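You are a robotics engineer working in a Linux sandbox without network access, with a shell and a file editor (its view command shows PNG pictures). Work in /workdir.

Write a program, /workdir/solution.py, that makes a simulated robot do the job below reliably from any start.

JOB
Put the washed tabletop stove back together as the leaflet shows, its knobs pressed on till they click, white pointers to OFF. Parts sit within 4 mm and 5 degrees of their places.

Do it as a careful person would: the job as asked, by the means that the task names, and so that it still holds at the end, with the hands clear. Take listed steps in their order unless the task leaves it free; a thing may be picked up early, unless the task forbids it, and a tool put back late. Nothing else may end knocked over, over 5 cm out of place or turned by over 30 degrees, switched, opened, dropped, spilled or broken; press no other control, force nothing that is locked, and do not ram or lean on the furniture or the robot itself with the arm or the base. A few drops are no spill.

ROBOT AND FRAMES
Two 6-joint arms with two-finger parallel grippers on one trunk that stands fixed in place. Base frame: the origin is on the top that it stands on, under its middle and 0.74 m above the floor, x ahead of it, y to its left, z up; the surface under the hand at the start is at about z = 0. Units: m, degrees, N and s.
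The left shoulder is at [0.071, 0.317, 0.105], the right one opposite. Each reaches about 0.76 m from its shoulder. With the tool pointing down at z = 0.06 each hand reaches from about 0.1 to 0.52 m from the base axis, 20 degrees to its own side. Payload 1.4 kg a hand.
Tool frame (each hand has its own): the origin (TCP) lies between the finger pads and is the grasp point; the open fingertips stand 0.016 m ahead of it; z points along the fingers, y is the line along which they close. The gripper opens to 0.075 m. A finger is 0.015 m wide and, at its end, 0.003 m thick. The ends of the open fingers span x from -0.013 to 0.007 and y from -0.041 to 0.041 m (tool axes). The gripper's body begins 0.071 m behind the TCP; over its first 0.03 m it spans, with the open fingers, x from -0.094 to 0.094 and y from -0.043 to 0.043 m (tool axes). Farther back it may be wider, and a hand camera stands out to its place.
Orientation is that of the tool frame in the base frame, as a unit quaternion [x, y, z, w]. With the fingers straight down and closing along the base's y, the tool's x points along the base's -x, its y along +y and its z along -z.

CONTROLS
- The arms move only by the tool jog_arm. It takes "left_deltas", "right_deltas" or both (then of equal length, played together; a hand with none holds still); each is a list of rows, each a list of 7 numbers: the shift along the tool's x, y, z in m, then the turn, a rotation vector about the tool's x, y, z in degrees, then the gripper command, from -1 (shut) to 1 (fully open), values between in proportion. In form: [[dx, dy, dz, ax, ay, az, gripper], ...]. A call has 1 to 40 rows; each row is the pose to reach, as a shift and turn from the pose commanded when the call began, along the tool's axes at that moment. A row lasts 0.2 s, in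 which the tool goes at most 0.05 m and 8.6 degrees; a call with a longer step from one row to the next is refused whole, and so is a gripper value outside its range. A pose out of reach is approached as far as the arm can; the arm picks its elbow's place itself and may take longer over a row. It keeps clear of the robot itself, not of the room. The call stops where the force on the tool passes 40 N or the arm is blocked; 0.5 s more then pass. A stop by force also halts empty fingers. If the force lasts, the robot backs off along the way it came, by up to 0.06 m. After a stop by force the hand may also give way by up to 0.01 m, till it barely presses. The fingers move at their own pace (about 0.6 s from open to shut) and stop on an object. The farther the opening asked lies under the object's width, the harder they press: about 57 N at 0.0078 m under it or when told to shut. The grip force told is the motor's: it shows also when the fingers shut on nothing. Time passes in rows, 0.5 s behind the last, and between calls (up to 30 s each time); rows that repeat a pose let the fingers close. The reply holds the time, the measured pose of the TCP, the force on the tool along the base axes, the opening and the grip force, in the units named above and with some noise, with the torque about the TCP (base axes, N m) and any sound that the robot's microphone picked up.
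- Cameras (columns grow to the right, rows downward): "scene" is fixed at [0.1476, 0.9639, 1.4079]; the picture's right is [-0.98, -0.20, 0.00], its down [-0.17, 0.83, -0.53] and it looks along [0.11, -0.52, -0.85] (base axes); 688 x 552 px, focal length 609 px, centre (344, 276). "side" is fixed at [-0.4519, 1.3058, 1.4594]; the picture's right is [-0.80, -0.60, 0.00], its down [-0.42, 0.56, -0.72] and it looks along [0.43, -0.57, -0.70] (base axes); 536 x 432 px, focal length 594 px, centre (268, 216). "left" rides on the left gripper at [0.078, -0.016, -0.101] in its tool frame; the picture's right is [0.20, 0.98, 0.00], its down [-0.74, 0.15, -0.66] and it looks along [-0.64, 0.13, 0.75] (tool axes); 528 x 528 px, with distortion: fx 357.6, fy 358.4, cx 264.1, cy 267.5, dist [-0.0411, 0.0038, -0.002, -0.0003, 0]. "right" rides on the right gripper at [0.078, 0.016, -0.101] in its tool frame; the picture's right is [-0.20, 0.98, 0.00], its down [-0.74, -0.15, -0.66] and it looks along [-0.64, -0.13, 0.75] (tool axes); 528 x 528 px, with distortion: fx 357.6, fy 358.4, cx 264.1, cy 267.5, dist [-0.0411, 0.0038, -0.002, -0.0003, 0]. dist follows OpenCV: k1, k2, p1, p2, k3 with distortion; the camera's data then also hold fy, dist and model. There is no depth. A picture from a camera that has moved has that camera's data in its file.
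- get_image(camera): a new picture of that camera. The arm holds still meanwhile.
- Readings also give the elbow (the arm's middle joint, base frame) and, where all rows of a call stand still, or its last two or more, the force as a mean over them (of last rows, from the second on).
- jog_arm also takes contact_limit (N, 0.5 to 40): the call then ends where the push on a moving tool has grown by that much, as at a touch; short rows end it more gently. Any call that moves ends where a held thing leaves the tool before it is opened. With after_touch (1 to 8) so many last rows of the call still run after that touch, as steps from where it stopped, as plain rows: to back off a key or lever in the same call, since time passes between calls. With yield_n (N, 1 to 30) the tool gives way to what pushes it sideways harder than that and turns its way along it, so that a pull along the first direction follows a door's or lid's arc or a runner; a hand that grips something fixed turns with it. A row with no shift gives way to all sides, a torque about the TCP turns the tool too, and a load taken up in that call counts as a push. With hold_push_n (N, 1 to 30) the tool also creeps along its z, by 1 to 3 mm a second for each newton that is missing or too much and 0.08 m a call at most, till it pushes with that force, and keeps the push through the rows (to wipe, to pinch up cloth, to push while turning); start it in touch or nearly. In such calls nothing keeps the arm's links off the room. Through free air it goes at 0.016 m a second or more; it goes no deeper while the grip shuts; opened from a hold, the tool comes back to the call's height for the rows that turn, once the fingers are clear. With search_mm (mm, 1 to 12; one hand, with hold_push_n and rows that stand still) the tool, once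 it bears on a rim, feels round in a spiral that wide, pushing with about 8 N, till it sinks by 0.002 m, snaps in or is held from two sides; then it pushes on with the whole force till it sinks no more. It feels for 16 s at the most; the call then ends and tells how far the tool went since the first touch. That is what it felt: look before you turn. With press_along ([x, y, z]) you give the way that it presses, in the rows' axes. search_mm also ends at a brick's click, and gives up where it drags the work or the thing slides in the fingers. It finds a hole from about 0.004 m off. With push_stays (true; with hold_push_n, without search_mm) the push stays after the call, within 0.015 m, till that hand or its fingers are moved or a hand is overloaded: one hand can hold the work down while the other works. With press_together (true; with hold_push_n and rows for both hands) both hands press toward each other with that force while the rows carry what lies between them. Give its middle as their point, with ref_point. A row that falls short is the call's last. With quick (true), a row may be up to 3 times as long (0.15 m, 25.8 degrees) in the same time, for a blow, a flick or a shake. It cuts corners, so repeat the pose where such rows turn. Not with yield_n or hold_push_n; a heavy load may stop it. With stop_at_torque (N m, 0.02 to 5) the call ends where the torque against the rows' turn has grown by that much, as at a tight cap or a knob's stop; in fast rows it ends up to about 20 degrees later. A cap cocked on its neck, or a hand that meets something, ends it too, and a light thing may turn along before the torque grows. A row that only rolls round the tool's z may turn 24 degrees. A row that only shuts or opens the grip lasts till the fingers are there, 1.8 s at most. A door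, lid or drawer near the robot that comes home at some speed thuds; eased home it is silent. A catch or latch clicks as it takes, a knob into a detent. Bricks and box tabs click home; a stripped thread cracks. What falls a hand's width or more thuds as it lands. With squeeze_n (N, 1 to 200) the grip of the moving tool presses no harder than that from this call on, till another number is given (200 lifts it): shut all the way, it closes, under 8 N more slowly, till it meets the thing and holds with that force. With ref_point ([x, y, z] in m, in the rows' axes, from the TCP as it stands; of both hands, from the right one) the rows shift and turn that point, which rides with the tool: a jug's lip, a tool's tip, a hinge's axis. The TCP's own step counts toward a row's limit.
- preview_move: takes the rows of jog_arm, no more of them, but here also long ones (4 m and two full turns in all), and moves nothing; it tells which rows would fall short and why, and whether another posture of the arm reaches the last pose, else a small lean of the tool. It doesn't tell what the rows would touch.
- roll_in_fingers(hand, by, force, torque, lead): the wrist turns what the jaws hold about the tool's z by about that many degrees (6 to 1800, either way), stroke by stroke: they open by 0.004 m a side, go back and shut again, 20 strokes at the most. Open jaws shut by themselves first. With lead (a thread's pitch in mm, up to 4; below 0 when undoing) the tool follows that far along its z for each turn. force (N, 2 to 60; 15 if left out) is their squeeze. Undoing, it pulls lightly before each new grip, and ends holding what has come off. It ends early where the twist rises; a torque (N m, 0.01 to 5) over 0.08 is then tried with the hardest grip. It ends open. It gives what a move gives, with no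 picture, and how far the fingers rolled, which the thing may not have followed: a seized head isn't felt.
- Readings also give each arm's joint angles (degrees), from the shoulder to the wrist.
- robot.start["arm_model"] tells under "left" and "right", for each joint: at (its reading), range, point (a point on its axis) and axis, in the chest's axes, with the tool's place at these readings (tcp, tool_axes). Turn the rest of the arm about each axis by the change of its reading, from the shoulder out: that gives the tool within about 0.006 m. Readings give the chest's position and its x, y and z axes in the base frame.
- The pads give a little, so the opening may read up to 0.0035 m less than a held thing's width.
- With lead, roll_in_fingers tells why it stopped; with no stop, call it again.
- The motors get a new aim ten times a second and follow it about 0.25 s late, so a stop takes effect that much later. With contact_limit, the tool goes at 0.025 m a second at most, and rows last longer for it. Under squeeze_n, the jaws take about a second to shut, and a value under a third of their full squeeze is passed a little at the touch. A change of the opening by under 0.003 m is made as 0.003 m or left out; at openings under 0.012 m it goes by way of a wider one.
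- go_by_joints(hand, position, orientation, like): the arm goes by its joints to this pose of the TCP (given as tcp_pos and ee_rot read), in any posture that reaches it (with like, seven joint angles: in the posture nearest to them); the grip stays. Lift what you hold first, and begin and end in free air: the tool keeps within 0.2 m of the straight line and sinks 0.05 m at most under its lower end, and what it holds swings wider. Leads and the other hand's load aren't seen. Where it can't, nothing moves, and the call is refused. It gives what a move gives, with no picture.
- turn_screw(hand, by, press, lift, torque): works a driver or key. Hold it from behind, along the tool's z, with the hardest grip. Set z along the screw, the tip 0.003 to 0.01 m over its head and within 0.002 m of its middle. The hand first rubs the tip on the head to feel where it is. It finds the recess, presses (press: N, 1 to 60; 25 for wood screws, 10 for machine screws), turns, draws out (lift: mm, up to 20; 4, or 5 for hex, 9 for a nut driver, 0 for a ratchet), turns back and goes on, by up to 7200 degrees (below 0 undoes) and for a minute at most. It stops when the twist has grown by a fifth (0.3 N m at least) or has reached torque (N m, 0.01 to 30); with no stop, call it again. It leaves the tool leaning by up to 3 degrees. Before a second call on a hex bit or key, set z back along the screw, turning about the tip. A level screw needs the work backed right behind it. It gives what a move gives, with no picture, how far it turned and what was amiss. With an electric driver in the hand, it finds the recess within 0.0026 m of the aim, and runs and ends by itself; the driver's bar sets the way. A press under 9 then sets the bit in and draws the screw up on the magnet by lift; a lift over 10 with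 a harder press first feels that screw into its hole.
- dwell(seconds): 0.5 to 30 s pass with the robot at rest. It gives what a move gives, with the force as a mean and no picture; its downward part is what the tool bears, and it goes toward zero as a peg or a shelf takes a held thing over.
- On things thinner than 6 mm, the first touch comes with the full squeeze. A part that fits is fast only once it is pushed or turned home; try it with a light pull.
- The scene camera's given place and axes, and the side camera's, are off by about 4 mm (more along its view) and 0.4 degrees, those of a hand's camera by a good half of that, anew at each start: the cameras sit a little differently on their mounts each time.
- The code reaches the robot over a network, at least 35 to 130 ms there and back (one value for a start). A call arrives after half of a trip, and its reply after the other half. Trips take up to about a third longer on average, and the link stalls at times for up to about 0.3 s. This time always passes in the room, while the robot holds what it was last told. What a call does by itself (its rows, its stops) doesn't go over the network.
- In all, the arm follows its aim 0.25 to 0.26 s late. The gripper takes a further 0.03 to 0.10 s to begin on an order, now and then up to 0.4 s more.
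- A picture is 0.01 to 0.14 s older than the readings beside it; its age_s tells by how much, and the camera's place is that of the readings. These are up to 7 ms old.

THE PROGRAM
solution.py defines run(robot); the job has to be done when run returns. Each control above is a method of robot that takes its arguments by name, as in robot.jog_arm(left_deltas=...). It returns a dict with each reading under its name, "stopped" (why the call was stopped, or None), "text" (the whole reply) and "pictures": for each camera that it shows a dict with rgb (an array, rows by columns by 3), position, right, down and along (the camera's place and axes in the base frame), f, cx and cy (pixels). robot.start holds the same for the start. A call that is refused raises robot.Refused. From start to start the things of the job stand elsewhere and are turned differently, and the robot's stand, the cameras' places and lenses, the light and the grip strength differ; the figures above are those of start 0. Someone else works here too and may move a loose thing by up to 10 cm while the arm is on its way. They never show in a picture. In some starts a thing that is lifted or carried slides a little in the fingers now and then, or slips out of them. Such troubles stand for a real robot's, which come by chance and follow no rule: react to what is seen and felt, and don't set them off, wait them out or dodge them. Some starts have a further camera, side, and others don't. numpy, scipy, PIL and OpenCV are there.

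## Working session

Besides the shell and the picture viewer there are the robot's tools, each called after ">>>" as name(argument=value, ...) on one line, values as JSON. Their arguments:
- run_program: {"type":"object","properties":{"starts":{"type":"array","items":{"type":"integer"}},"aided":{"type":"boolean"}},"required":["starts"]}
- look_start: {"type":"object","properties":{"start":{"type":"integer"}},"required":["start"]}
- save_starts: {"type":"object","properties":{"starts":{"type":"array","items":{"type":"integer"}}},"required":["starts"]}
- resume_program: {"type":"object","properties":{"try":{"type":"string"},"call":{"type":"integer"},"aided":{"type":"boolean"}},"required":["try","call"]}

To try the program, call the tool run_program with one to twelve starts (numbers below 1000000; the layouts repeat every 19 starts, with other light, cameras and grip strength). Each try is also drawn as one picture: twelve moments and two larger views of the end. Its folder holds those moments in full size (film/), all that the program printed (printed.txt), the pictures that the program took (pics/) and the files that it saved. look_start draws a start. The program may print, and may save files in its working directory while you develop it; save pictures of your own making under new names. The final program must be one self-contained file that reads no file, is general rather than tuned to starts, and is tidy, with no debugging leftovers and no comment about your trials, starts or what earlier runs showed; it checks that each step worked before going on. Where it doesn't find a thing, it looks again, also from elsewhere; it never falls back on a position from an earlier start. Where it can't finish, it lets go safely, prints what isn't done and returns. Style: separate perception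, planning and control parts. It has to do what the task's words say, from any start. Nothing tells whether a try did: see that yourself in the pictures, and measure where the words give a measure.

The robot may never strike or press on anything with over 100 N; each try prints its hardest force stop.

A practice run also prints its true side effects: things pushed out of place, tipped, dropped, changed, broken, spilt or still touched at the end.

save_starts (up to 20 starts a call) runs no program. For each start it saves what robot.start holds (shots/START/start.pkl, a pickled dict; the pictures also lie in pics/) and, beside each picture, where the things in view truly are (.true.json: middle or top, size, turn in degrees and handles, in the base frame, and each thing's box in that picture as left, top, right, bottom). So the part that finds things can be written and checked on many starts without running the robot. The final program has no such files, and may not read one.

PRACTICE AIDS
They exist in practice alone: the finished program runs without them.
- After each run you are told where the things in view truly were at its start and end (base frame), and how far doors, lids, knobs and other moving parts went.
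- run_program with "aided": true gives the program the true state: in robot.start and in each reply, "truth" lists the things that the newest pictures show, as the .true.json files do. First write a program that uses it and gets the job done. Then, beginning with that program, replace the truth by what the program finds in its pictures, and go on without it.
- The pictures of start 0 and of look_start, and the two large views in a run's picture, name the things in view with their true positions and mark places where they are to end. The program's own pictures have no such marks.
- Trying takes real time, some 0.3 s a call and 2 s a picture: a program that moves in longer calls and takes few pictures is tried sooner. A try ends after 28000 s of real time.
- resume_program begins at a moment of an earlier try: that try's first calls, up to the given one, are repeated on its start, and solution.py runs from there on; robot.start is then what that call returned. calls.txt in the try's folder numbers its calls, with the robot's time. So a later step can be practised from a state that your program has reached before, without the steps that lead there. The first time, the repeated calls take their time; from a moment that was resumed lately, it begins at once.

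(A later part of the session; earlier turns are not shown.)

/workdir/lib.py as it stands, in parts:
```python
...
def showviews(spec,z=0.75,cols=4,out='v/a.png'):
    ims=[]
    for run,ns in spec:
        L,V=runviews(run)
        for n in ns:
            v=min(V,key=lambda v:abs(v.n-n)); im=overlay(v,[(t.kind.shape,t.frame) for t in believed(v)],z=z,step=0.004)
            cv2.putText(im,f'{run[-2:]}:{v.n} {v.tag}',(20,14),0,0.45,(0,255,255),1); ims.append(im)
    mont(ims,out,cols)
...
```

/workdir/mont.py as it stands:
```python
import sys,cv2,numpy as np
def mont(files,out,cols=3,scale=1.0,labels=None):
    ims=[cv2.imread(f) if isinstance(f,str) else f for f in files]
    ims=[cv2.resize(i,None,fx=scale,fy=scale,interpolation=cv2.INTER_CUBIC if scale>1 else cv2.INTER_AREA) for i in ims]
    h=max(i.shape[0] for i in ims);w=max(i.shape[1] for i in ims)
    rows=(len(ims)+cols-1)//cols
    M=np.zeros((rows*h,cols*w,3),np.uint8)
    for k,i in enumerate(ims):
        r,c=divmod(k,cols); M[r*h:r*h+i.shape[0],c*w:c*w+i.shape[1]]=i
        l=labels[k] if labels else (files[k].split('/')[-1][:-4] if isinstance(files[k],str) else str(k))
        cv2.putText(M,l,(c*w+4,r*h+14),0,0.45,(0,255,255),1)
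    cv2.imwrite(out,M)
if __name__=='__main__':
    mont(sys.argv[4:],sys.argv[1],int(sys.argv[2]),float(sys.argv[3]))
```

>>> run_program(starts=[331,384,387,389,392,396,397,398,400,402,404,412])

```text
start 331: the program ran to its end; ended at 1901 s after 755 calls; force stops 0; side effects: none; picture: runs/029_start331/film.png
truly, at the start (base frame, m): green tabletop stove middle [0.316, 0.103, 0.04], turned -88.0 degrees; drip bowl middle [0.465, -0.37, 0.017], turned -90.0 degrees; large flame ring middle [0.465, 0.475, 0.019], turned -90.0 degrees; large flame cover middle [0.354, -0.255, 0.017], turned 9.0 degrees; pot support middle [0.333, 0.67, 0.033], turned 91.0 degrees; drip bowl middle [0.496, -0.518, 0.017], turned -174.0 degrees; small flame ring middle [0.554, 0.366, 0.019], turned -6.0 degrees; small flame cover middle [0.265, -0.333, 0.017], turned -135.0 degrees; pot support middle [0.34, 0.44, 0.033], turned -90.0 degrees; drip bowl middle [0.222, -0.459, 0.017], turned 20.0 degrees; medium flame ring middle [0.575, 0.475, 0.017], turned -110.0 degrees; medium flame cover middle [0.259, -0.264, 0.017], turned -89.0 degrees; pot support middle [0.54, 0.644, 0.032], turned -60.0 degrees; wind guard middle [0.393, -0.199, 0.048], turned 1.0 degrees; red stove knob middle [0.181, 0.578, 0.019], turned -36.0 degrees; red stove knob middle [0.137, 0.515, 0.013], turned -124.0 degrees
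truly, at the end (base frame, m): green tabletop stove middle [0.316, 0.103, 0.04], turned -88.0 degrees; drip bowl middle [0.332, -0.041, 0.062], turned 2.0 degrees; large flame ring middle [0.322, 0.248, 0.076], turned -117.0 degrees; large flame cover middle [0.321, 0.249, 0.085], turned 172.0 degrees; pot support middle [0.327, 0.104, 0.078], turned 2.0 degrees; drip bowl middle [0.322, 0.25, 0.062], turned -19.0 degrees; small flame ring middle [0.327, 0.104, 0.076], turned -73.0 degrees; small flame cover middle [0.326, 0.103, 0.085], turned -51.0 degrees; pot support middle [0.332, -0.043, 0.078], turned -178.0 degrees; drip bowl middle [0.327, 0.105, 0.062], turned 127.0 degrees; medium flame ring middle [0.332, -0.042, 0.076], turned -166.0 degrees; medium flame cover middle [0.332, -0.042, 0.085], turned 15.0 degrees; pot support middle [0.322, 0.249, 0.078], turned -178.0 degrees; wind guard middle [0.403, 0.108, 0.093], turned 92.0 degrees; red stove knob middle [0.226, 0.245, 0.071], turned -89.0 degrees; red stove knob middle [0.231, 0.1, 0.071], turned -89.0 degrees
755 The stove is back together.
755 cpu 270 clock 1900.7

start 384: the program ran to its end; ended at 1508 s after 631 calls; force stops 0; side effects: none; picture: runs/029_start384/film.png
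truly, at the start (base frame, m): green tabletop stove middle [0.317, 0.058, 0.04], turned -88.0 degrees; drip bowl middle [0.487, -0.345, 0.017], turned -76.0 degrees; large flame ring middle [0.464, 0.442, 0.019], turned -111.0 degrees; large flame cover middle [0.354, -0.3, 0.017], turned -90.0 degrees; pot support middle [0.34, 0.55, 0.033], turned -90.0 degrees; drip bowl middle [0.511, -0.514, 0.017], turned 2.0 degrees; small flame ring middle [0.557, 0.414, 0.019], turned 34.0 degrees; small flame cover middle [0.294, -0.35, 0.017], turned -90.0 degrees; pot support middle [0.34, 0.39, 0.033], turned -90.0 degrees; drip bowl middle [0.24, -0.476, 0.017], turned 123.0 degrees; medium flame ring middle [0.503, 0.313, 0.019], turned -34.0 degrees; medium flame cover middle [0.264, -0.28, 0.017], turned -90.0 degrees; pot support middle [0.529, 0.569, 0.033], turned -101.0 degrees; wind guard middle [0.399, -0.216, 0.048], turned 0.0 degrees; red stove knob middle [0.143, 0.486, 0.013], turned -137.0 degrees; red stove knob middle [0.244, 0.517, 0.023], turned 22.0 degrees
truly, at the end (base frame, m): green tabletop stove middle [0.317, 0.058, 0.04], turned -88.0 degrees; drip bowl middle [0.328, 0.06, 0.062], turned -17.0 degrees; large flame ring middle [0.323, 0.203, 0.076], turned -139.0 degrees; large flame cover middle [0.322, 0.204, 0.085], turned -85.0 degrees; pot support middle [0.328, 0.059, 0.078], turned -178.0 degrees; drip bowl middle [0.333, -0.086, 0.062], turned 14.0 degrees; small flame ring middle [0.328, 0.058, 0.076], turned -24.0 degrees; small flame cover middle [0.327, 0.059, 0.085], turned -26.0 degrees; pot support middle [0.333, -0.087, 0.078], turned -178.0 degrees; drip bowl middle [0.321, 0.204, 0.062], turned -142.0 degrees; medium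 flame ring middle [0.335, -0.086, 0.076], turned -32.0 degrees; medium flame cover middle [0.334, -0.086, 0.085], turned 15.0 degrees; pot support middle [0.322, 0.203, 0.078], turned -178.0 degrees; wind guard middle [0.404, 0.062, 0.093], turned 92.0 degrees; red stove knob middle [0.227, 0.2, 0.071], turned -89.0 degrees; red stove knob middle [0.233, 0.055, 0.071], turned -88.0 degrees
631 The stove is back together.
631 cpu 187 clock 1508.1

start 387: the program ran to its end; ended at 1748 s after 719 calls; force stops 0; side effects: none; picture: runs/029_start387/film.png
truly, at the start (base frame, m): green tabletop stove middle [0.32, 0.1, 0.04], turned -90.0 degrees; drip bowl middle [0.553, -0.271, 0.017], turned -96.0 degrees; large flame ring middle [0.473, 0.477, 0.019], turned -90.0 degrees; large flame cover middle [0.336, -0.239, 0.017], turned -179.0 degrees; pot support middle [0.373, 0.639, 0.033], turned -5.0 degrees; drip bowl middle [0.516, -0.451, 0.017], turned -107.0 degrees; small flame ring middle [0.545, 0.4, 0.019], turned 82.0 degrees; small flame cover middle [0.28, -0.312, 0.017], turned -91.0 degrees; pot support middle [0.368, 0.418, 0.033], turned -87.0 degrees; drip bowl middle [0.238, -0.505, 0.015], turned -129.0 degrees; medium flame ring middle [0.473, 0.4, 0.019], turned -90.0 degrees; medium flame cover middle [0.354, -0.34, 0.017], turned -68.0 degrees; pot support middle [0.543, 0.608, 0.033], turned -69.0 degrees; wind guard middle [0.388, -0.18, 0.048], turned -1.0 degrees; red stove knob middle [0.226, 0.488, 0.023], turned -94.0 degrees; red stove knob middle [0.147, 0.494, 0.013], turned 97.0 degrees
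truly, at the end (base frame, m): green tabletop stove middle [0.32, 0.1, 0.04], turned -90.0 degrees; drip bowl middle [0.33, 0.1, 0.062], turned -60.0 degrees; large flame ring middle [0.332, 0.245, 0.076], turned -133.0 degrees; large flame cover middle [0.331, 0.245, 0.085], turned -89.0 degrees; pot support middle [0.33, 0.099, 0.078], turned -90.0 degrees; drip bowl middle [0.33, 0.245, 0.062], turned 22.0 degrees; small flame ring middle [0.331, 0.101, 0.076], turned 1.0 degrees; small flame cover middle [0.331, 0.101, 0.085], turned -43.0 degrees; pot support middle [0.331, -0.046, 0.078], turned -180.0 degrees; drip bowl middle [0.33, -0.045, 0.062], turned -16.0 degrees; medium flame ring middle [0.331, -0.045, 0.076], turned -171.0 degrees; medium flame cover middle [0.33, -0.045, 0.085], turned -17.0 degrees; pot support middle [0.331, 0.245, 0.078], turned 179.0 degrees; wind guard middle [0.408, 0.101, 0.093], turned 90.0 degrees; red stove knob middle [0.235, -0.045, 0.071], turned -90.0 degrees; red stove knob middle [0.235, 0.245, 0.071], turned -88.0 degrees
211 Setback: the small flame ring isn't under the hand
651 Setback: the fingers missed the knob
719 The stove is back together.
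719 cpu 187 clock 1747.9

start 389: the program ran to its end; ended at 1825 s after 734 calls; force stops 0; side effects: none; picture: runs/029_start389/film.png
truly, at the start (base frame, m): green tabletop stove middle [0.27, 0.05, 0.04], turned -90.0 degrees; drip bowl middle [0.486, -0.31, 0.017], turned 140.0 degrees; large flame ring middle [0.491, 0.318, 0.019], turned 29.0 degrees; large flame cover middle [0.336, -0.291, 0.017], turned -116.0 degrees; pot support middle [0.237, 0.584, 0.033], turned 135.0 degrees; drip bowl middle [0.407, -0.542, 0.016], turned -143.0 degrees; small flame ring middle [0.531, 0.415, 0.015], turned 89.0 degrees; small flame cover middle [0.243, -0.355, 0.017], turned -89.0 degrees; pot support middle [0.274, 0.357, 0.033], turned 87.0 degrees; drip bowl middle [0.218, -0.476, 0.017], turned -149.0 degrees; medium flame ring middle [0.397, 0.436, 0.019], turned -55.0 degrees; pot support middle [0.485, 0.601, 0.031], turned -16.0 degrees; wind guard middle [0.346, -0.219, 0.048], turned 1.0 degrees; red stove knob middle [0.113, 0.519, 0.013], turned -83.0 degrees; red stove knob middle [0.115, 0.444, 0.013], turned -65.0 degrees; red stove knob middle [0.167, 0.389, 0.023], turned 20.0 degrees
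truly, at the end (base frame, m): green tabletop stove middle [0.27, 0.05, 0.04], turned -90.0 degrees; drip bowl middle [0.28, -0.094, 0.062], turned -177.0 degrees; large flame ring middle [0.281, 0.194, 0.076], turned -51.0 degrees; large flame cover middle [0.281, 0.195, 0.085], turned -116.0 degrees; pot support middle [0.281, 0.049, 0.078], turned 0.0 degrees; drip bowl middle [0.28, 0.05, 0.062], turned -32.0 degrees; small flame ring middle [0.28, 0.05, 0.076], turned 37.0 degrees; small flame cover middle [0.28, 0.049, 0.085], turned -8.0 degrees; pot support middle [0.281, -0.095, 0.078], turned 0.0 degrees; drip bowl middle [0.28, 0.196, 0.062], turned -133.0 degrees; medium flame ring middle [0.28, -0.095, 0.076], turned -140.0 degrees; medium flame cover middle [0.28, -0.095, 0.085], turned -7.0 degrees; pot support middle [0.281, 0.195, 0.078], turned -90.0 degrees; wind guard middle [0.356, 0.051, 0.093], turned 90.0 degrees; red stove knob middle [0.185, 0.05, 0.071], turned -91.0 degrees; red stove knob middle [0.185, 0.195, 0.071], turned -90.0 degrees
445 Setback: the left arm was held up: stopped in row 8 (left hand): the held thing left the tool; the commanded pose is now the measured one
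536 Setback: the guard's first end missed its clip
734 The stove is back together.
734 cpu 228 clock 1825.3

start 392: the program ran to its end; ended at 1623 s after 656 calls; force stops 0; side effects: none; picture: runs/029_start392/film.png
truly, at the start (base frame, m): green tabletop stove middle [0.259, 0.042, 0.04], turned -92.0 degrees; drip bowl middle [0.52, -0.344, 0.017], turned -2.0 degrees; large flame ring middle [0.409, 0.395, 0.019], turned -2.0 degrees; large flame cover middle [0.296, -0.284, 0.017], turned 0.0 degrees; pot support middle [0.319, 0.538, 0.033], turned -73.0 degrees; drip bowl middle [0.406, -0.552, 0.017], turned 15.0 degrees; small flame ring middle [0.531, 0.404, 0.015], turned 109.0 degrees; small flame cover middle [0.235, -0.365, 0.017], turned -90.0 degrees; pot support middle [0.291, 0.384, 0.033], turned -92.0 degrees; drip bowl middle [0.19, -0.527, 0.017], turned -118.0 degrees; medium flame ring middle [0.464, 0.317, 0.019], turned -165.0 degrees; medium flame cover middle [0.205, -0.295, 0.017], turned -90.0 degrees; pot support middle [0.496, 0.572, 0.033], turned -151.0 degrees; wind guard middle [0.34, -0.231, 0.048], turned 0.0 degrees; red stove knob middle [0.165, 0.498, 0.023], turned -108.0 degrees; red stove knob middle [0.163, 0.417, 0.023], turned 168.0 degrees
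truly, at the end (base frame, m): green tabletop stove middle [0.259, 0.042, 0.04], turned -92.0 degrees; drip bowl middle [0.274, 0.188, 0.062], turned 94.0 degrees; large flame ring middle [0.275, 0.186, 0.076], turned -39.0 degrees; large flame cover middle [0.275, 0.186, 0.085], turned -19.0 degrees; pot support middle [0.271, 0.04, 0.078], turned 178.0 degrees; drip bowl middle [0.265, -0.102, 0.062], turned 92.0 degrees; small flame ring middle [0.27, 0.042, 0.076], turned -33.0 degrees; small flame cover middle [0.27, 0.042, 0.085], turned 10.0 degrees; pot support middle [0.264, -0.104, 0.078], turned 177.0 degrees; drip bowl middle [0.27, 0.042, 0.062], turned -7.0 degrees; medium flame ring middle [0.266, -0.103, 0.076], turned -57.0 degrees; medium flame cover middle [0.266, -0.103, 0.085], turned 54.0 degrees; pot support middle [0.274, 0.187, 0.078], turned 88.0 degrees; wind guard middle [0.346, 0.04, 0.093], turned 88.0 degrees; red stove knob middle [0.174, 0.045, 0.071], turned -93.0 degrees; red stove knob middle [0.169, -0.1, 0.071], turned -93.0 degrees
74 Setback: the drip bowl isn't where it was
79 Setback: the drip bowl isn't under the hand
656 The stove is back together.
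656 cpu 230 clock 1623.2

start 396: the program ran to its end; ended at 1784 s after 728 calls; force stops 0; side effects: none; picture: runs/029_start396/film.png
truly, at the start (base frame, m): green tabletop stove middle [0.335, 0.045, 0.04], turned -91.0 degrees; drip bowl middle [0.501, -0.332, 0.017], turned -166.0 degrees; large flame ring middle [0.465, 0.425, 0.019], turned -90.0 degrees; large flame cover middle [0.349, -0.332, 0.017], turned -88.0 degrees; pot support middle [0.334, 0.583, 0.033], turned -64.0 degrees; drip bowl middle [0.534, -0.54, 0.017], turned -4.0 degrees; small flame ring middle [0.548, 0.431, 0.019], turned -54.0 degrees; small flame cover middle [0.291, -0.383, 0.017], turned -88.0 degrees; pot support middle [0.34, 0.39, 0.033], turned -90.0 degrees; drip bowl middle [0.226, -0.537, 0.017], turned -32.0 degrees; medium flame ring middle [0.519, 0.312, 0.019], turned -127.0 degrees; medium flame cover middle [0.259, -0.314, 0.017], turned -88.0 degrees; pot support middle [0.523, 0.59, 0.033], turned -126.0 degrees; wind guard middle [0.392, -0.246, 0.048], turned 2.0 degrees; red stove knob middle [0.202, 0.542, 0.023], turned -42.0 degrees; red stove knob middle [0.151, 0.416, 0.013], turned 178.0 degrees
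truly, at the end (base frame, m): green tabletop stove middle [0.335, 0.045, 0.04], turned -91.0 degrees; drip bowl middle [0.343, -0.099, 0.062], turned -103.0 degrees; large flame ring middle [0.349, 0.19, 0.076], turned -128.0 degrees; large flame cover middle [0.348, 0.19, 0.085], turned 110.0 degrees; pot support middle [0.343, -0.1, 0.078], turned 179.0 degrees; drip bowl middle [0.348, 0.191, 0.062], turned 82.0 degrees; small flame ring middle [0.346, 0.044, 0.076], turned -108.0 degrees; small flame cover middle [0.346, 0.045, 0.085], turned -19.0 degrees; pot support middle [0.345, 0.044, 0.078], turned 179.0 degrees; drip bowl middle [0.345, 0.045, 0.062], turned 36.0 degrees; medium flame ring middle [0.343, -0.101, 0.076], turned -139.0 degrees; medium flame cover middle [0.342, -0.1, 0.085], turned 12.0 degrees; pot support middle [0.347, 0.19, 0.078], turned 179.0 degrees; wind guard middle [0.423, 0.044, 0.093], turned 89.0 degrees; red stove knob middle [0.25, 0.047, 0.071], turned -93.0 degrees; red stove knob middle [0.253, 0.192, 0.071], turned -92.0 degrees
498 Setback: the guard's second end missed its clip
728 The stove is back together.
728 cpu 215 clock 1784.2

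start 397: the program ran to its end; ended at 1763 s after 720 calls; force stops 0; side effects: none; picture: runs/029_start397/film.png
truly, at the start (base frame, m): green tabletop stove middle [0.263, 0.051, 0.04], turned -87.0 degrees; drip bowl middle [0.427, -0.365, 0.017], turned 45.0 degrees; large flame ring middle [0.499, 0.459, 0.019], turned -50.0 degrees; large flame cover middle [0.333, -0.516, 0.017], turned 48.0 degrees; pot support middle [0.292, 0.558, 0.033], turned -86.0 degrees; drip bowl middle [0.497, -0.529, 0.017], turned 107.0 degrees; small flame ring middle [0.516, 0.341, 0.019], turned 100.0 degrees; small flame cover middle [0.239, -0.381, 0.017], turned -89.0 degrees; pot support middle [0.303, 0.399, 0.033], turned -86.0 degrees; drip bowl middle [0.184, -0.499, 0.017], turned -33.0 degrees; medium flame ring middle [0.405, 0.451, 0.019], turned -4.0 degrees; pot support middle [0.507, 0.612, 0.031], turned -174.0 degrees; wind guard middle [0.341, -0.245, 0.048], turned 1.0 degrees; red stove knob middle [0.159, 0.602, 0.023], turned -6.0 degrees; red stove knob middle [0.104, 0.486, 0.013], turned -89.0 degrees; red stove knob middle [0.164, 0.403, 0.023], turned 121.0 degrees
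truly, at the end (base frame, m): green tabletop stove middle [0.263, 0.051, 0.04], turned -87.0 degrees; drip bowl middle [0.274, 0.052, 0.062], turned 145.0 degrees; large flame ring middle [0.267, 0.196, 0.076], turned -81.0 degrees; large flame cover middle [0.267, 0.197, 0.085], turned -150.0 degrees; pot support middle [0.282, -0.096, 0.078], turned -177.0 degrees; drip bowl middle [0.268, 0.197, 0.062], turned -116.0 degrees; small flame ring middle [0.274, 0.052, 0.076], turned -137.0 degrees; small flame cover middle [0.273, 0.052, 0.085], turned 17.0 degrees; pot support middle [0.274, 0.05, 0.078], turned -177.0 degrees; drip bowl middle [0.281, -0.095, 0.062], turned 86.0 degrees; medium flame ring middle [0.281, -0.094, 0.076], turned -82.0 degrees; medium flame cover middle [0.28, -0.094, 0.085], turned 18.0 degrees; pot support middle [0.268, 0.197, 0.078], turned 93.0 degrees; wind guard middle [0.35, 0.056, 0.093], turned 93.0 degrees; red stove knob middle [0.185, -0.098, 0.071], turned -89.0 degrees; red stove knob middle [0.171, 0.191, 0.071], turned -87.0 degrees
279 Setback: the right arm was held up: stopped in row 11 (right hand): the arm was blocked; the commanded pose is now the measured one
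720 The stove is back together.
720 cpu 208 clock 1763.1

start 398: the program ran to its end; ended at 1628 s after 647 calls; force stops 0; side effects: none; picture: runs/029_start398/film.png
truly, at the start (base frame, m): green tabletop stove middle [0.327, 0.0, 0.04], turned -88.0 degrees; drip bowl middle [0.485, -0.381, 0.017], turned -141.0 degrees; large flame ring middle [0.465, 0.375, 0.019], turned -90.0 degrees; large flame cover middle [0.268, -0.393, 0.017], turned 55.0 degrees; pot support middle [0.34, 0.5, 0.033], turned -90.0 degrees; drip bowl middle [0.496, -0.568, 0.017], turned -161.0 degrees; small flame ring middle [0.558, 0.306, 0.019], turned -104.0 degrees; small flame cover middle [0.34, -0.594, 0.017], turned 74.0 degrees; pot support middle [0.349, 0.352, 0.033], turned 175.0 degrees; drip bowl middle [0.206, -0.6, 0.017], turned -31.0 degrees; medium flame ring middle [0.465, 0.298, 0.019], turned -90.0 degrees; medium flame cover middle [0.342, -0.487, 0.017], turned 67.0 degrees; pot support middle [0.551, 0.525, 0.033], turned 152.0 degrees; wind guard middle [0.34, -0.29, 0.048], turned 4.0 degrees; red stove knob middle [0.175, 0.537, 0.018], turned -150.0 degrees; red stove knob middle [0.178, 0.437, 0.019], turned 105.0 degrees
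truly, at the end (base frame, m): green tabletop stove middle [0.327, 0.0, 0.04], turned -88.0 degrees; drip bowl middle [0.333, 0.145, 0.062], turned -98.0 degrees; large flame ring middle [0.332, 0.146, 0.076], turned -130.0 degrees; large flame cover middle [0.333, 0.147, 0.085], turned 129.0 degrees; pot support middle [0.343, -0.145, 0.078], turned -178.0 degrees; drip bowl middle [0.343, -0.143, 0.062], turned -155.0 degrees; small flame ring middle [0.337, 0.0, 0.076], turned -155.0 degrees; small flame cover middle [0.336, 0.0, 0.085], turned 164.0 degrees; pot support middle [0.338, 0.0, 0.078], turned 92.0 degrees; drip bowl middle [0.337, 0.001, 0.062], turned 72.0 degrees; medium flame ring middle [0.344, -0.145, 0.076], turned -152.0 degrees; medium flame cover middle [0.343, -0.145, 0.085], turned 99.0 degrees; pot support middle [0.332, 0.145, 0.078], turned 92.0 degrees; wind guard middle [0.414, 0.005, 0.093], turned 92.0 degrees; red stove knob middle [0.248, -0.148, 0.071], turned -87.0 degrees; red stove knob middle [0.236, 0.142, 0.071], turned -89.0 degrees
291 Setback: the fingers missed the medium flame cover
647 The stove is back together.
647 cpu 197 clock 1628.3

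start 400: the program ran to its end; ended at 1784 s after 709 calls; force stops 0; side effects: none; picture: runs/029_start400/film.png
truly, at the start (base frame, m): green tabletop stove middle [0.31, 0.001, 0.04], turned -87.0 degrees; drip bowl middle [0.475, -0.402, 0.017], turned 78.0 degrees; large flame ring middle [0.455, 0.331, 0.019], turned 151.0 degrees; large flame cover middle [0.352, -0.371, 0.017], turned -90.0 degrees; pot support middle [0.34, 0.5, 0.033], turned -90.0 degrees; drip bowl middle [0.525, -0.611, 0.016], turned -103.0 degrees; small flame ring middle [0.557, 0.372, 0.019], turned 108.0 degrees; small flame cover middle [0.319, -0.468, 0.017], turned 0.0 degrees; pot support middle [0.337, 0.357, 0.033], turned 84.0 degrees; drip bowl middle [0.23, -0.583, 0.017], turned -100.0 degrees; medium flame ring middle [0.549, 0.255, 0.017], turned 38.0 degrees; pot support middle [0.522, 0.54, 0.033], turned -65.0 degrees; wind guard middle [0.396, -0.287, 0.048], turned 0.0 degrees; red stove knob middle [0.155, 0.402, 0.013], turned -71.0 degrees; red stove knob middle [0.178, 0.467, 0.019], turned 9.0 degrees; red stove knob middle [0.198, 0.546, 0.023], turned 132.0 degrees
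truly, at the end (base frame, m): green tabletop stove middle [0.31, 0.001, 0.04], turned -87.0 degrees; drip bowl middle [0.321, 0.003, 0.062], turned 103.0 degrees; large flame ring middle [0.314, 0.146, 0.076], turned 119.0 degrees; large flame cover middle [0.314, 0.146, 0.085], turned -35.0 degrees; pot support middle [0.327, -0.143, 0.078], turned -177.0 degrees; drip bowl middle [0.327, -0.142, 0.062], turned -13.0 degrees; small flame ring middle [0.321, 0.001, 0.076], turned 50.0 degrees; small flame cover middle [0.321, 0.001, 0.085], turned 80.0 degrees; pot support middle [0.321, 0.001, 0.078], turned 3.0 degrees; drip bowl middle [0.314, 0.147, 0.062], turned 110.0 degrees; medium flame ring middle [0.328, -0.143, 0.076], turned -69.0 degrees; medium flame cover middle [0.329, -0.143, 0.085], turned 34.0 degrees; pot support middle [0.314, 0.147, 0.078], turned -178.0 degrees; wind guard middle [0.398, 0.006, 0.093], turned 93.0 degrees; red stove knob middle [0.219, 0.142, 0.071], turned -89.0 degrees; red stove knob middle [0.225, -0.003, 0.071], turned -87.0 degrees
709 The stove is back together.
709 cpu 212 clock 1784.4

start 402: the program ran to its end; ended at 2230 s after 912 calls; force stops 0; side effects: none; picture: runs/029_start402/film.png
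truly, at the start (base frame, m): green tabletop stove middle [0.33, -0.195, 0.04], turned -86.0 degrees; drip bowl middle [0.569, -0.682, 0.017], turned 169.0 degrees; large flame ring middle [0.558, 0.059, 0.016], turned 12.0 degrees; large flame cover middle [0.358, -0.773, 0.017], turned 152.0 degrees; pot support middle [0.369, 0.323, 0.033], turned -178.0 degrees; drip bowl middle [0.481, -0.815, 0.015], turned -169.0 degrees; small flame ring middle [0.45, 0.157, 0.019], turned -179.0 degrees; small flame cover middle [0.362, -0.651, 0.017], turned -83.0 degrees; pot support middle [0.34, 0.14, 0.033], turned -90.0 degrees; drip bowl middle [0.214, -0.763, 0.017], turned -64.0 degrees; medium flame ring middle [0.465, 0.098, 0.019], turned -90.0 degrees; medium flame cover middle [0.256, -0.545, 0.017], turned -91.0 degrees; pot support middle [0.515, 0.279, 0.033], turned 86.0 degrees; wind guard middle [0.393, -0.484, 0.048], turned -1.0 degrees; red stove knob middle [0.221, 0.25, 0.023], turned -19.0 degrees; red stove knob middle [0.142, 0.166, 0.013], turned -14.0 degrees
truly, at the end (base frame, m): green tabletop stove middle [0.33, -0.195, 0.04], turned -86.0 degrees; drip bowl middle [0.341, -0.195, 0.062], turned -158.0 degrees; large flame ring middle [0.331, -0.051, 0.076], turned 6.0 degrees; large flame cover middle [0.331, -0.05, 0.085], turned -107.0 degrees; pot support middle [0.33, -0.051, 0.078], turned 94.0 degrees; drip bowl middle [0.351, -0.339, 0.062], turned -146.0 degrees; small flame ring middle [0.341, -0.195, 0.076], turned 114.0 degrees; small flame cover middle [0.34, -0.196, 0.085], turned -10.0 degrees; pot support middle [0.35, -0.34, 0.078], turned -176.0 degrees; drip bowl middle [0.33, -0.05, 0.062], turned 28.0 degrees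; medium flame ring middle [0.35, -0.339, 0.076], turned 166.0 degrees; medium flame cover middle [0.35, -0.339, 0.085], turned -17.0 degrees; pot support middle [0.342, -0.196, 0.078], turned 4.0 degrees; wind guard middle [0.417, -0.189, 0.093], turned 94.0 degrees; red stove knob middle [0.255, -0.346, 0.071], turned -85.0 degrees; red stove knob middle [0.245, -0.201, 0.071], turned -85.0 degrees
110 Setback: the drip bowl can't be made out in the hand
656 Setback: the guard's first end missed its clip
912 The stove is back together.
912 cpu 288 clock 2230.1

start 404: the program ran to its end; ended at 3137 s after 1057 calls; force stops 0; side effects: none; picture: runs/029_start404/film.png
truly, at the start (base frame, m): green tabletop stove middle [0.329, -0.1, 0.04], turned -86.0 degrees; drip bowl middle [0.537, -0.537, 0.017], turned 9.0 degrees; large flame ring middle [0.544, 0.266, 0.019], turned 109.0 degrees; large flame cover middle [0.387, -0.501, 0.017], turned -129.0 degrees; pot support middle [0.338, 0.456, 0.033], turned 95.0 degrees; drip bowl middle [0.49, -0.685, 0.017], turned 48.0 degrees; small flame ring middle [0.547, 0.148, 0.015], turned -137.0 degrees; small flame cover middle [0.357, -0.694, 0.017], turned 94.0 degrees; pot support middle [0.321, 0.242, 0.033], turned 175.0 degrees; drip bowl middle [0.224, -0.709, 0.017], turned -139.0 degrees; medium flame ring middle [0.465, 0.198, 0.019], turned -90.0 degrees; medium flame cover middle [0.26, -0.478, 0.017], turned -93.0 degrees; pot support middle [0.519, 0.468, 0.032], turned 172.0 degrees; wind guard middle [0.398, -0.42, 0.048], turned -3.0 degrees; red stove knob middle [0.26, 0.354, 0.023], turned 43.0 degrees; red stove knob middle [0.165, 0.229, 0.013], turned -89.0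 degrees
truly, at the end (base frame, m): green tabletop stove middle [0.329, -0.1, 0.04], turned -86.0 degrees; drip bowl middle [0.339, -0.099, 0.062], turned 138.0 degrees; large flame ring middle [0.331, 0.045, 0.076], turned 70.0 degrees; large flame cover middle [0.331, 0.045, 0.085], turned -35.0 degrees; pot support middle [0.34, -0.1, 0.078], turned 4.0 degrees; drip bowl middle [0.349, -0.243, 0.062], turned 161.0 degrees; small flame ring middle [0.34, -0.1, 0.076], turned -121.0 degrees; small flame cover middle [0.34, -0.1, 0.085], turned -65.0 degrees; pot support middle [0.35, -0.245, 0.078], turned -176.0 degrees; drip bowl middle [0.33, 0.046, 0.062], turned -4.0 degrees; medium flame ring middle [0.349, -0.245, 0.076], turned -179.0 degrees; medium flame cover middle [0.349, -0.245, 0.085], turned -17.0 degrees; pot support middle [0.33, 0.045, 0.078], turned 94.0 degrees; wind guard middle [0.417, -0.094, 0.093], turned 94.0 degrees; red stove knob middle [0.253, -0.25, 0.071], turned -85.0 degrees; red stove knob middle [0.244, -0.106, 0.071], turned -85.0 degrees
110 Setback: the right arm was held up: stopped in row 9 (right hand): the held thing left the tool; the commanded pose is now the measured one
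362 Setback: the large flame cover isn't under the hand
369 Setback: the large flame cover isn't under the hand
375 Setback: the large flame cover isn't under the hand
390 Setback: the fingers missed the large flame cover
398 Setback: the large flame cover isn't under the hand
398 Setback: no large flame cover could be put on
408 Setback: the large flame cover isn't under the hand
413 Setback: the large flame cover can't be gripped
415 Setback: the large flame cover can't be gripped
417 Setback: the large flame cover can't be gripped
421 Setback: the large flame cover isn't under the hand
421 Setback: no large flame cover could be put on
432 Setback: the large flame cover isn't under the hand
695 Setback: the guard's first end missed its clip
1057 The stove is back together.
1057 cpu 761 clock 3136.6

start 412: the program ran to its end; ended at 2165 s after 830 calls; force stops 0; side effects: none; picture: runs/029_start412/film.png
truly, at the start (base frame, m): green tabletop stove middle [0.336, 0.139, 0.04], turned -91.0 degrees; drip bowl middle [0.499, -0.23, 0.017], turned -164.0 degrees; large flame ring middle [0.467, 0.536, 0.019], turned -91.0 degrees; large flame cover middle [0.338, -0.224, 0.017], turned -91.0 degrees; pot support middle [0.346, 0.694, 0.033], turned -97.0 degrees; drip bowl middle [0.523, -0.43, 0.017], turned -80.0 degrees; small flame ring middle [0.581, 0.563, 0.016], turned -115.0 degrees; small flame cover middle [0.194, -0.369, 0.017], turned -86.0 degrees; pot support middle [0.358, 0.516, 0.033], turned 98.0 degrees; drip bowl middle [0.311, -0.428, 0.017], turned -131.0 degrees; medium flame ring middle [0.523, 0.411, 0.016], turned 73.0 degrees; medium flame cover middle [0.317, -0.302, 0.017], turned -147.0 degrees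; pot support middle [0.493, 0.661, 0.033], turned -91.0 degrees; wind guard middle [0.384, -0.14, 0.048], turned -1.0 degrees; red stove knob middle [0.144, 0.474, 0.013], turned -110.0 degrees; red stove knob middle [0.16, 0.583, 0.013], turned 89.0 degrees
truly, at the end (base frame, m): green tabletop stove middle [0.336, 0.139, 0.04], turned -91.0 degrees; drip bowl middle [0.344, -0.005, 0.062], turned -125.0 degrees; large flame ring middle [0.348, 0.284, 0.076], turned -85.0 degrees; large flame cover middle [0.347, 0.283, 0.085], turned -101.0 degrees; pot support middle [0.345, 0.138, 0.078], turned 178.0 degrees; drip bowl middle [0.349, 0.283, 0.062], turned 101.0 degrees; small flame ring middle [0.347, 0.139, 0.076], turned 162.0 degrees; small flame cover middle [0.347, 0.14, 0.085], turned 21.0 degrees; pot support middle [0.345, -0.006, 0.078], turned -1.0 degrees; drip bowl middle [0.345, 0.14, 0.062], turned -172.0 degrees; medium flame ring middle [0.345, -0.007, 0.076], turned 175.0 degrees; medium flame cover middle [0.345, -0.007, 0.085], turned -97.0 degrees; pot support middle [0.349, 0.283, 0.078], turned 179.0 degrees; wind guard middle [0.422, 0.139, 0.093], turned -91.0 degrees; red stove knob middle [0.249, -0.005, 0.071], turned -91.0 degrees; red stove knob middle [0.251, 0.14, 0.071], turned -91.0 degrees
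830 The stove is back together.
830 cpu 248 clock 2165.3
```

```bash
cd /workdir; cp -r src src_029; awk '$1>=350 && $1<=455' runs/029_start404/dev.txt | cut -c1-150; python3 - <<'E'
from lib import *
showviews([('029_start404',[360,362,366,369,375,383,398,408,413,421,432,438])],z=0.62)
E
```

```text
362    under 0.21 [ 3.2  0.4 -0.1 -0.3 -0.5  0. ]
362 Setback: the large flame cover isn't under the hand
369    under 0.35 [ 0.9 -0.3  0.9 -0.  -0.3 -0. ]
369 Setback: the large flame cover isn't under the hand
375    under 0.3 [-0.1  2.6  2.6 -1.  -0.8  0. ]
375 Setback: the large flame cover isn't under the hand
380    under 0.56 [-2.9 -6.4 -1.2 -2.8 -1.   0. ]
380  > large flame cover 0 left final cost 2.5 lean 22 
386    reach [-1.4 -0.1 -1.9]
388    width 0.0
390 Setback: the fingers missed the large flame cover
398    under 0.22 [-3.8 -3.3  1.   0.   0.1 -0. ]
398 Setback: the large flame cover isn't under the hand
398 Setback: no large flame cover could be put on
398    inspect
401    rests 0.91 [-1.2 -1.5  1.1 -1.1 -0.4  0.4]
403    rests 0.88 [-0.2 -1.6  0.8 -0.7 -0.1  0.3]
403    rests 0.89 [ 0.4 -1.3  0.5 -0.2 -0.   0.2]
408    under 0.25 [-0.3 -2.8  4.5  0.4 -0.2 -0. ]
408 Setback: the large flame cover isn't under the hand
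413 Setback: the large flame cover can't be gripped
415 Setback: the large flame cover can't be gripped
417 Setback: the large flame cover can't be gripped
421    under 0.29 [ 0.5  4.5 -0.7 -0.6  0.6  0. ]
421 Setback: the large flame cover isn't under the hand
421 Setback: no large flame cover could be put on
421    inspect
423    rests 0.9 [-1.4 -1.7  1.2 -0.7 -0.3  0.3]
425    rests 0.88 [-0.4 -2.1  0.9 -0.9 -0.4  0.3]
425    rests 0.9 [ 0.4 -1.6  0.5 -0.3 -0.3  0.2]
432    under 0.15 [-0.6 -3.   4.5 -1.2 -0.7  0. ]
432 Setback: the large flame cover isn't under the hand
445    under 0.76 [-0.   0.3 -0.3  0.2  0.2  0. ]
445  > large flame cover 0 right final cost 1.5 lean 16 
449    reach [ 0.6  0.2 -0.4]
451    width 0.0585
453    hold 0.8 [0.3 0.3 0.3 0.6 0.1 0. ]
455    hold 0.89 [ 0.3 -1.3 -0.3  0.2 -0.4 -0. ]
455    seat [ 0.  -0.3 -0.8] [ 0.8 -0.7 -0. ]
```

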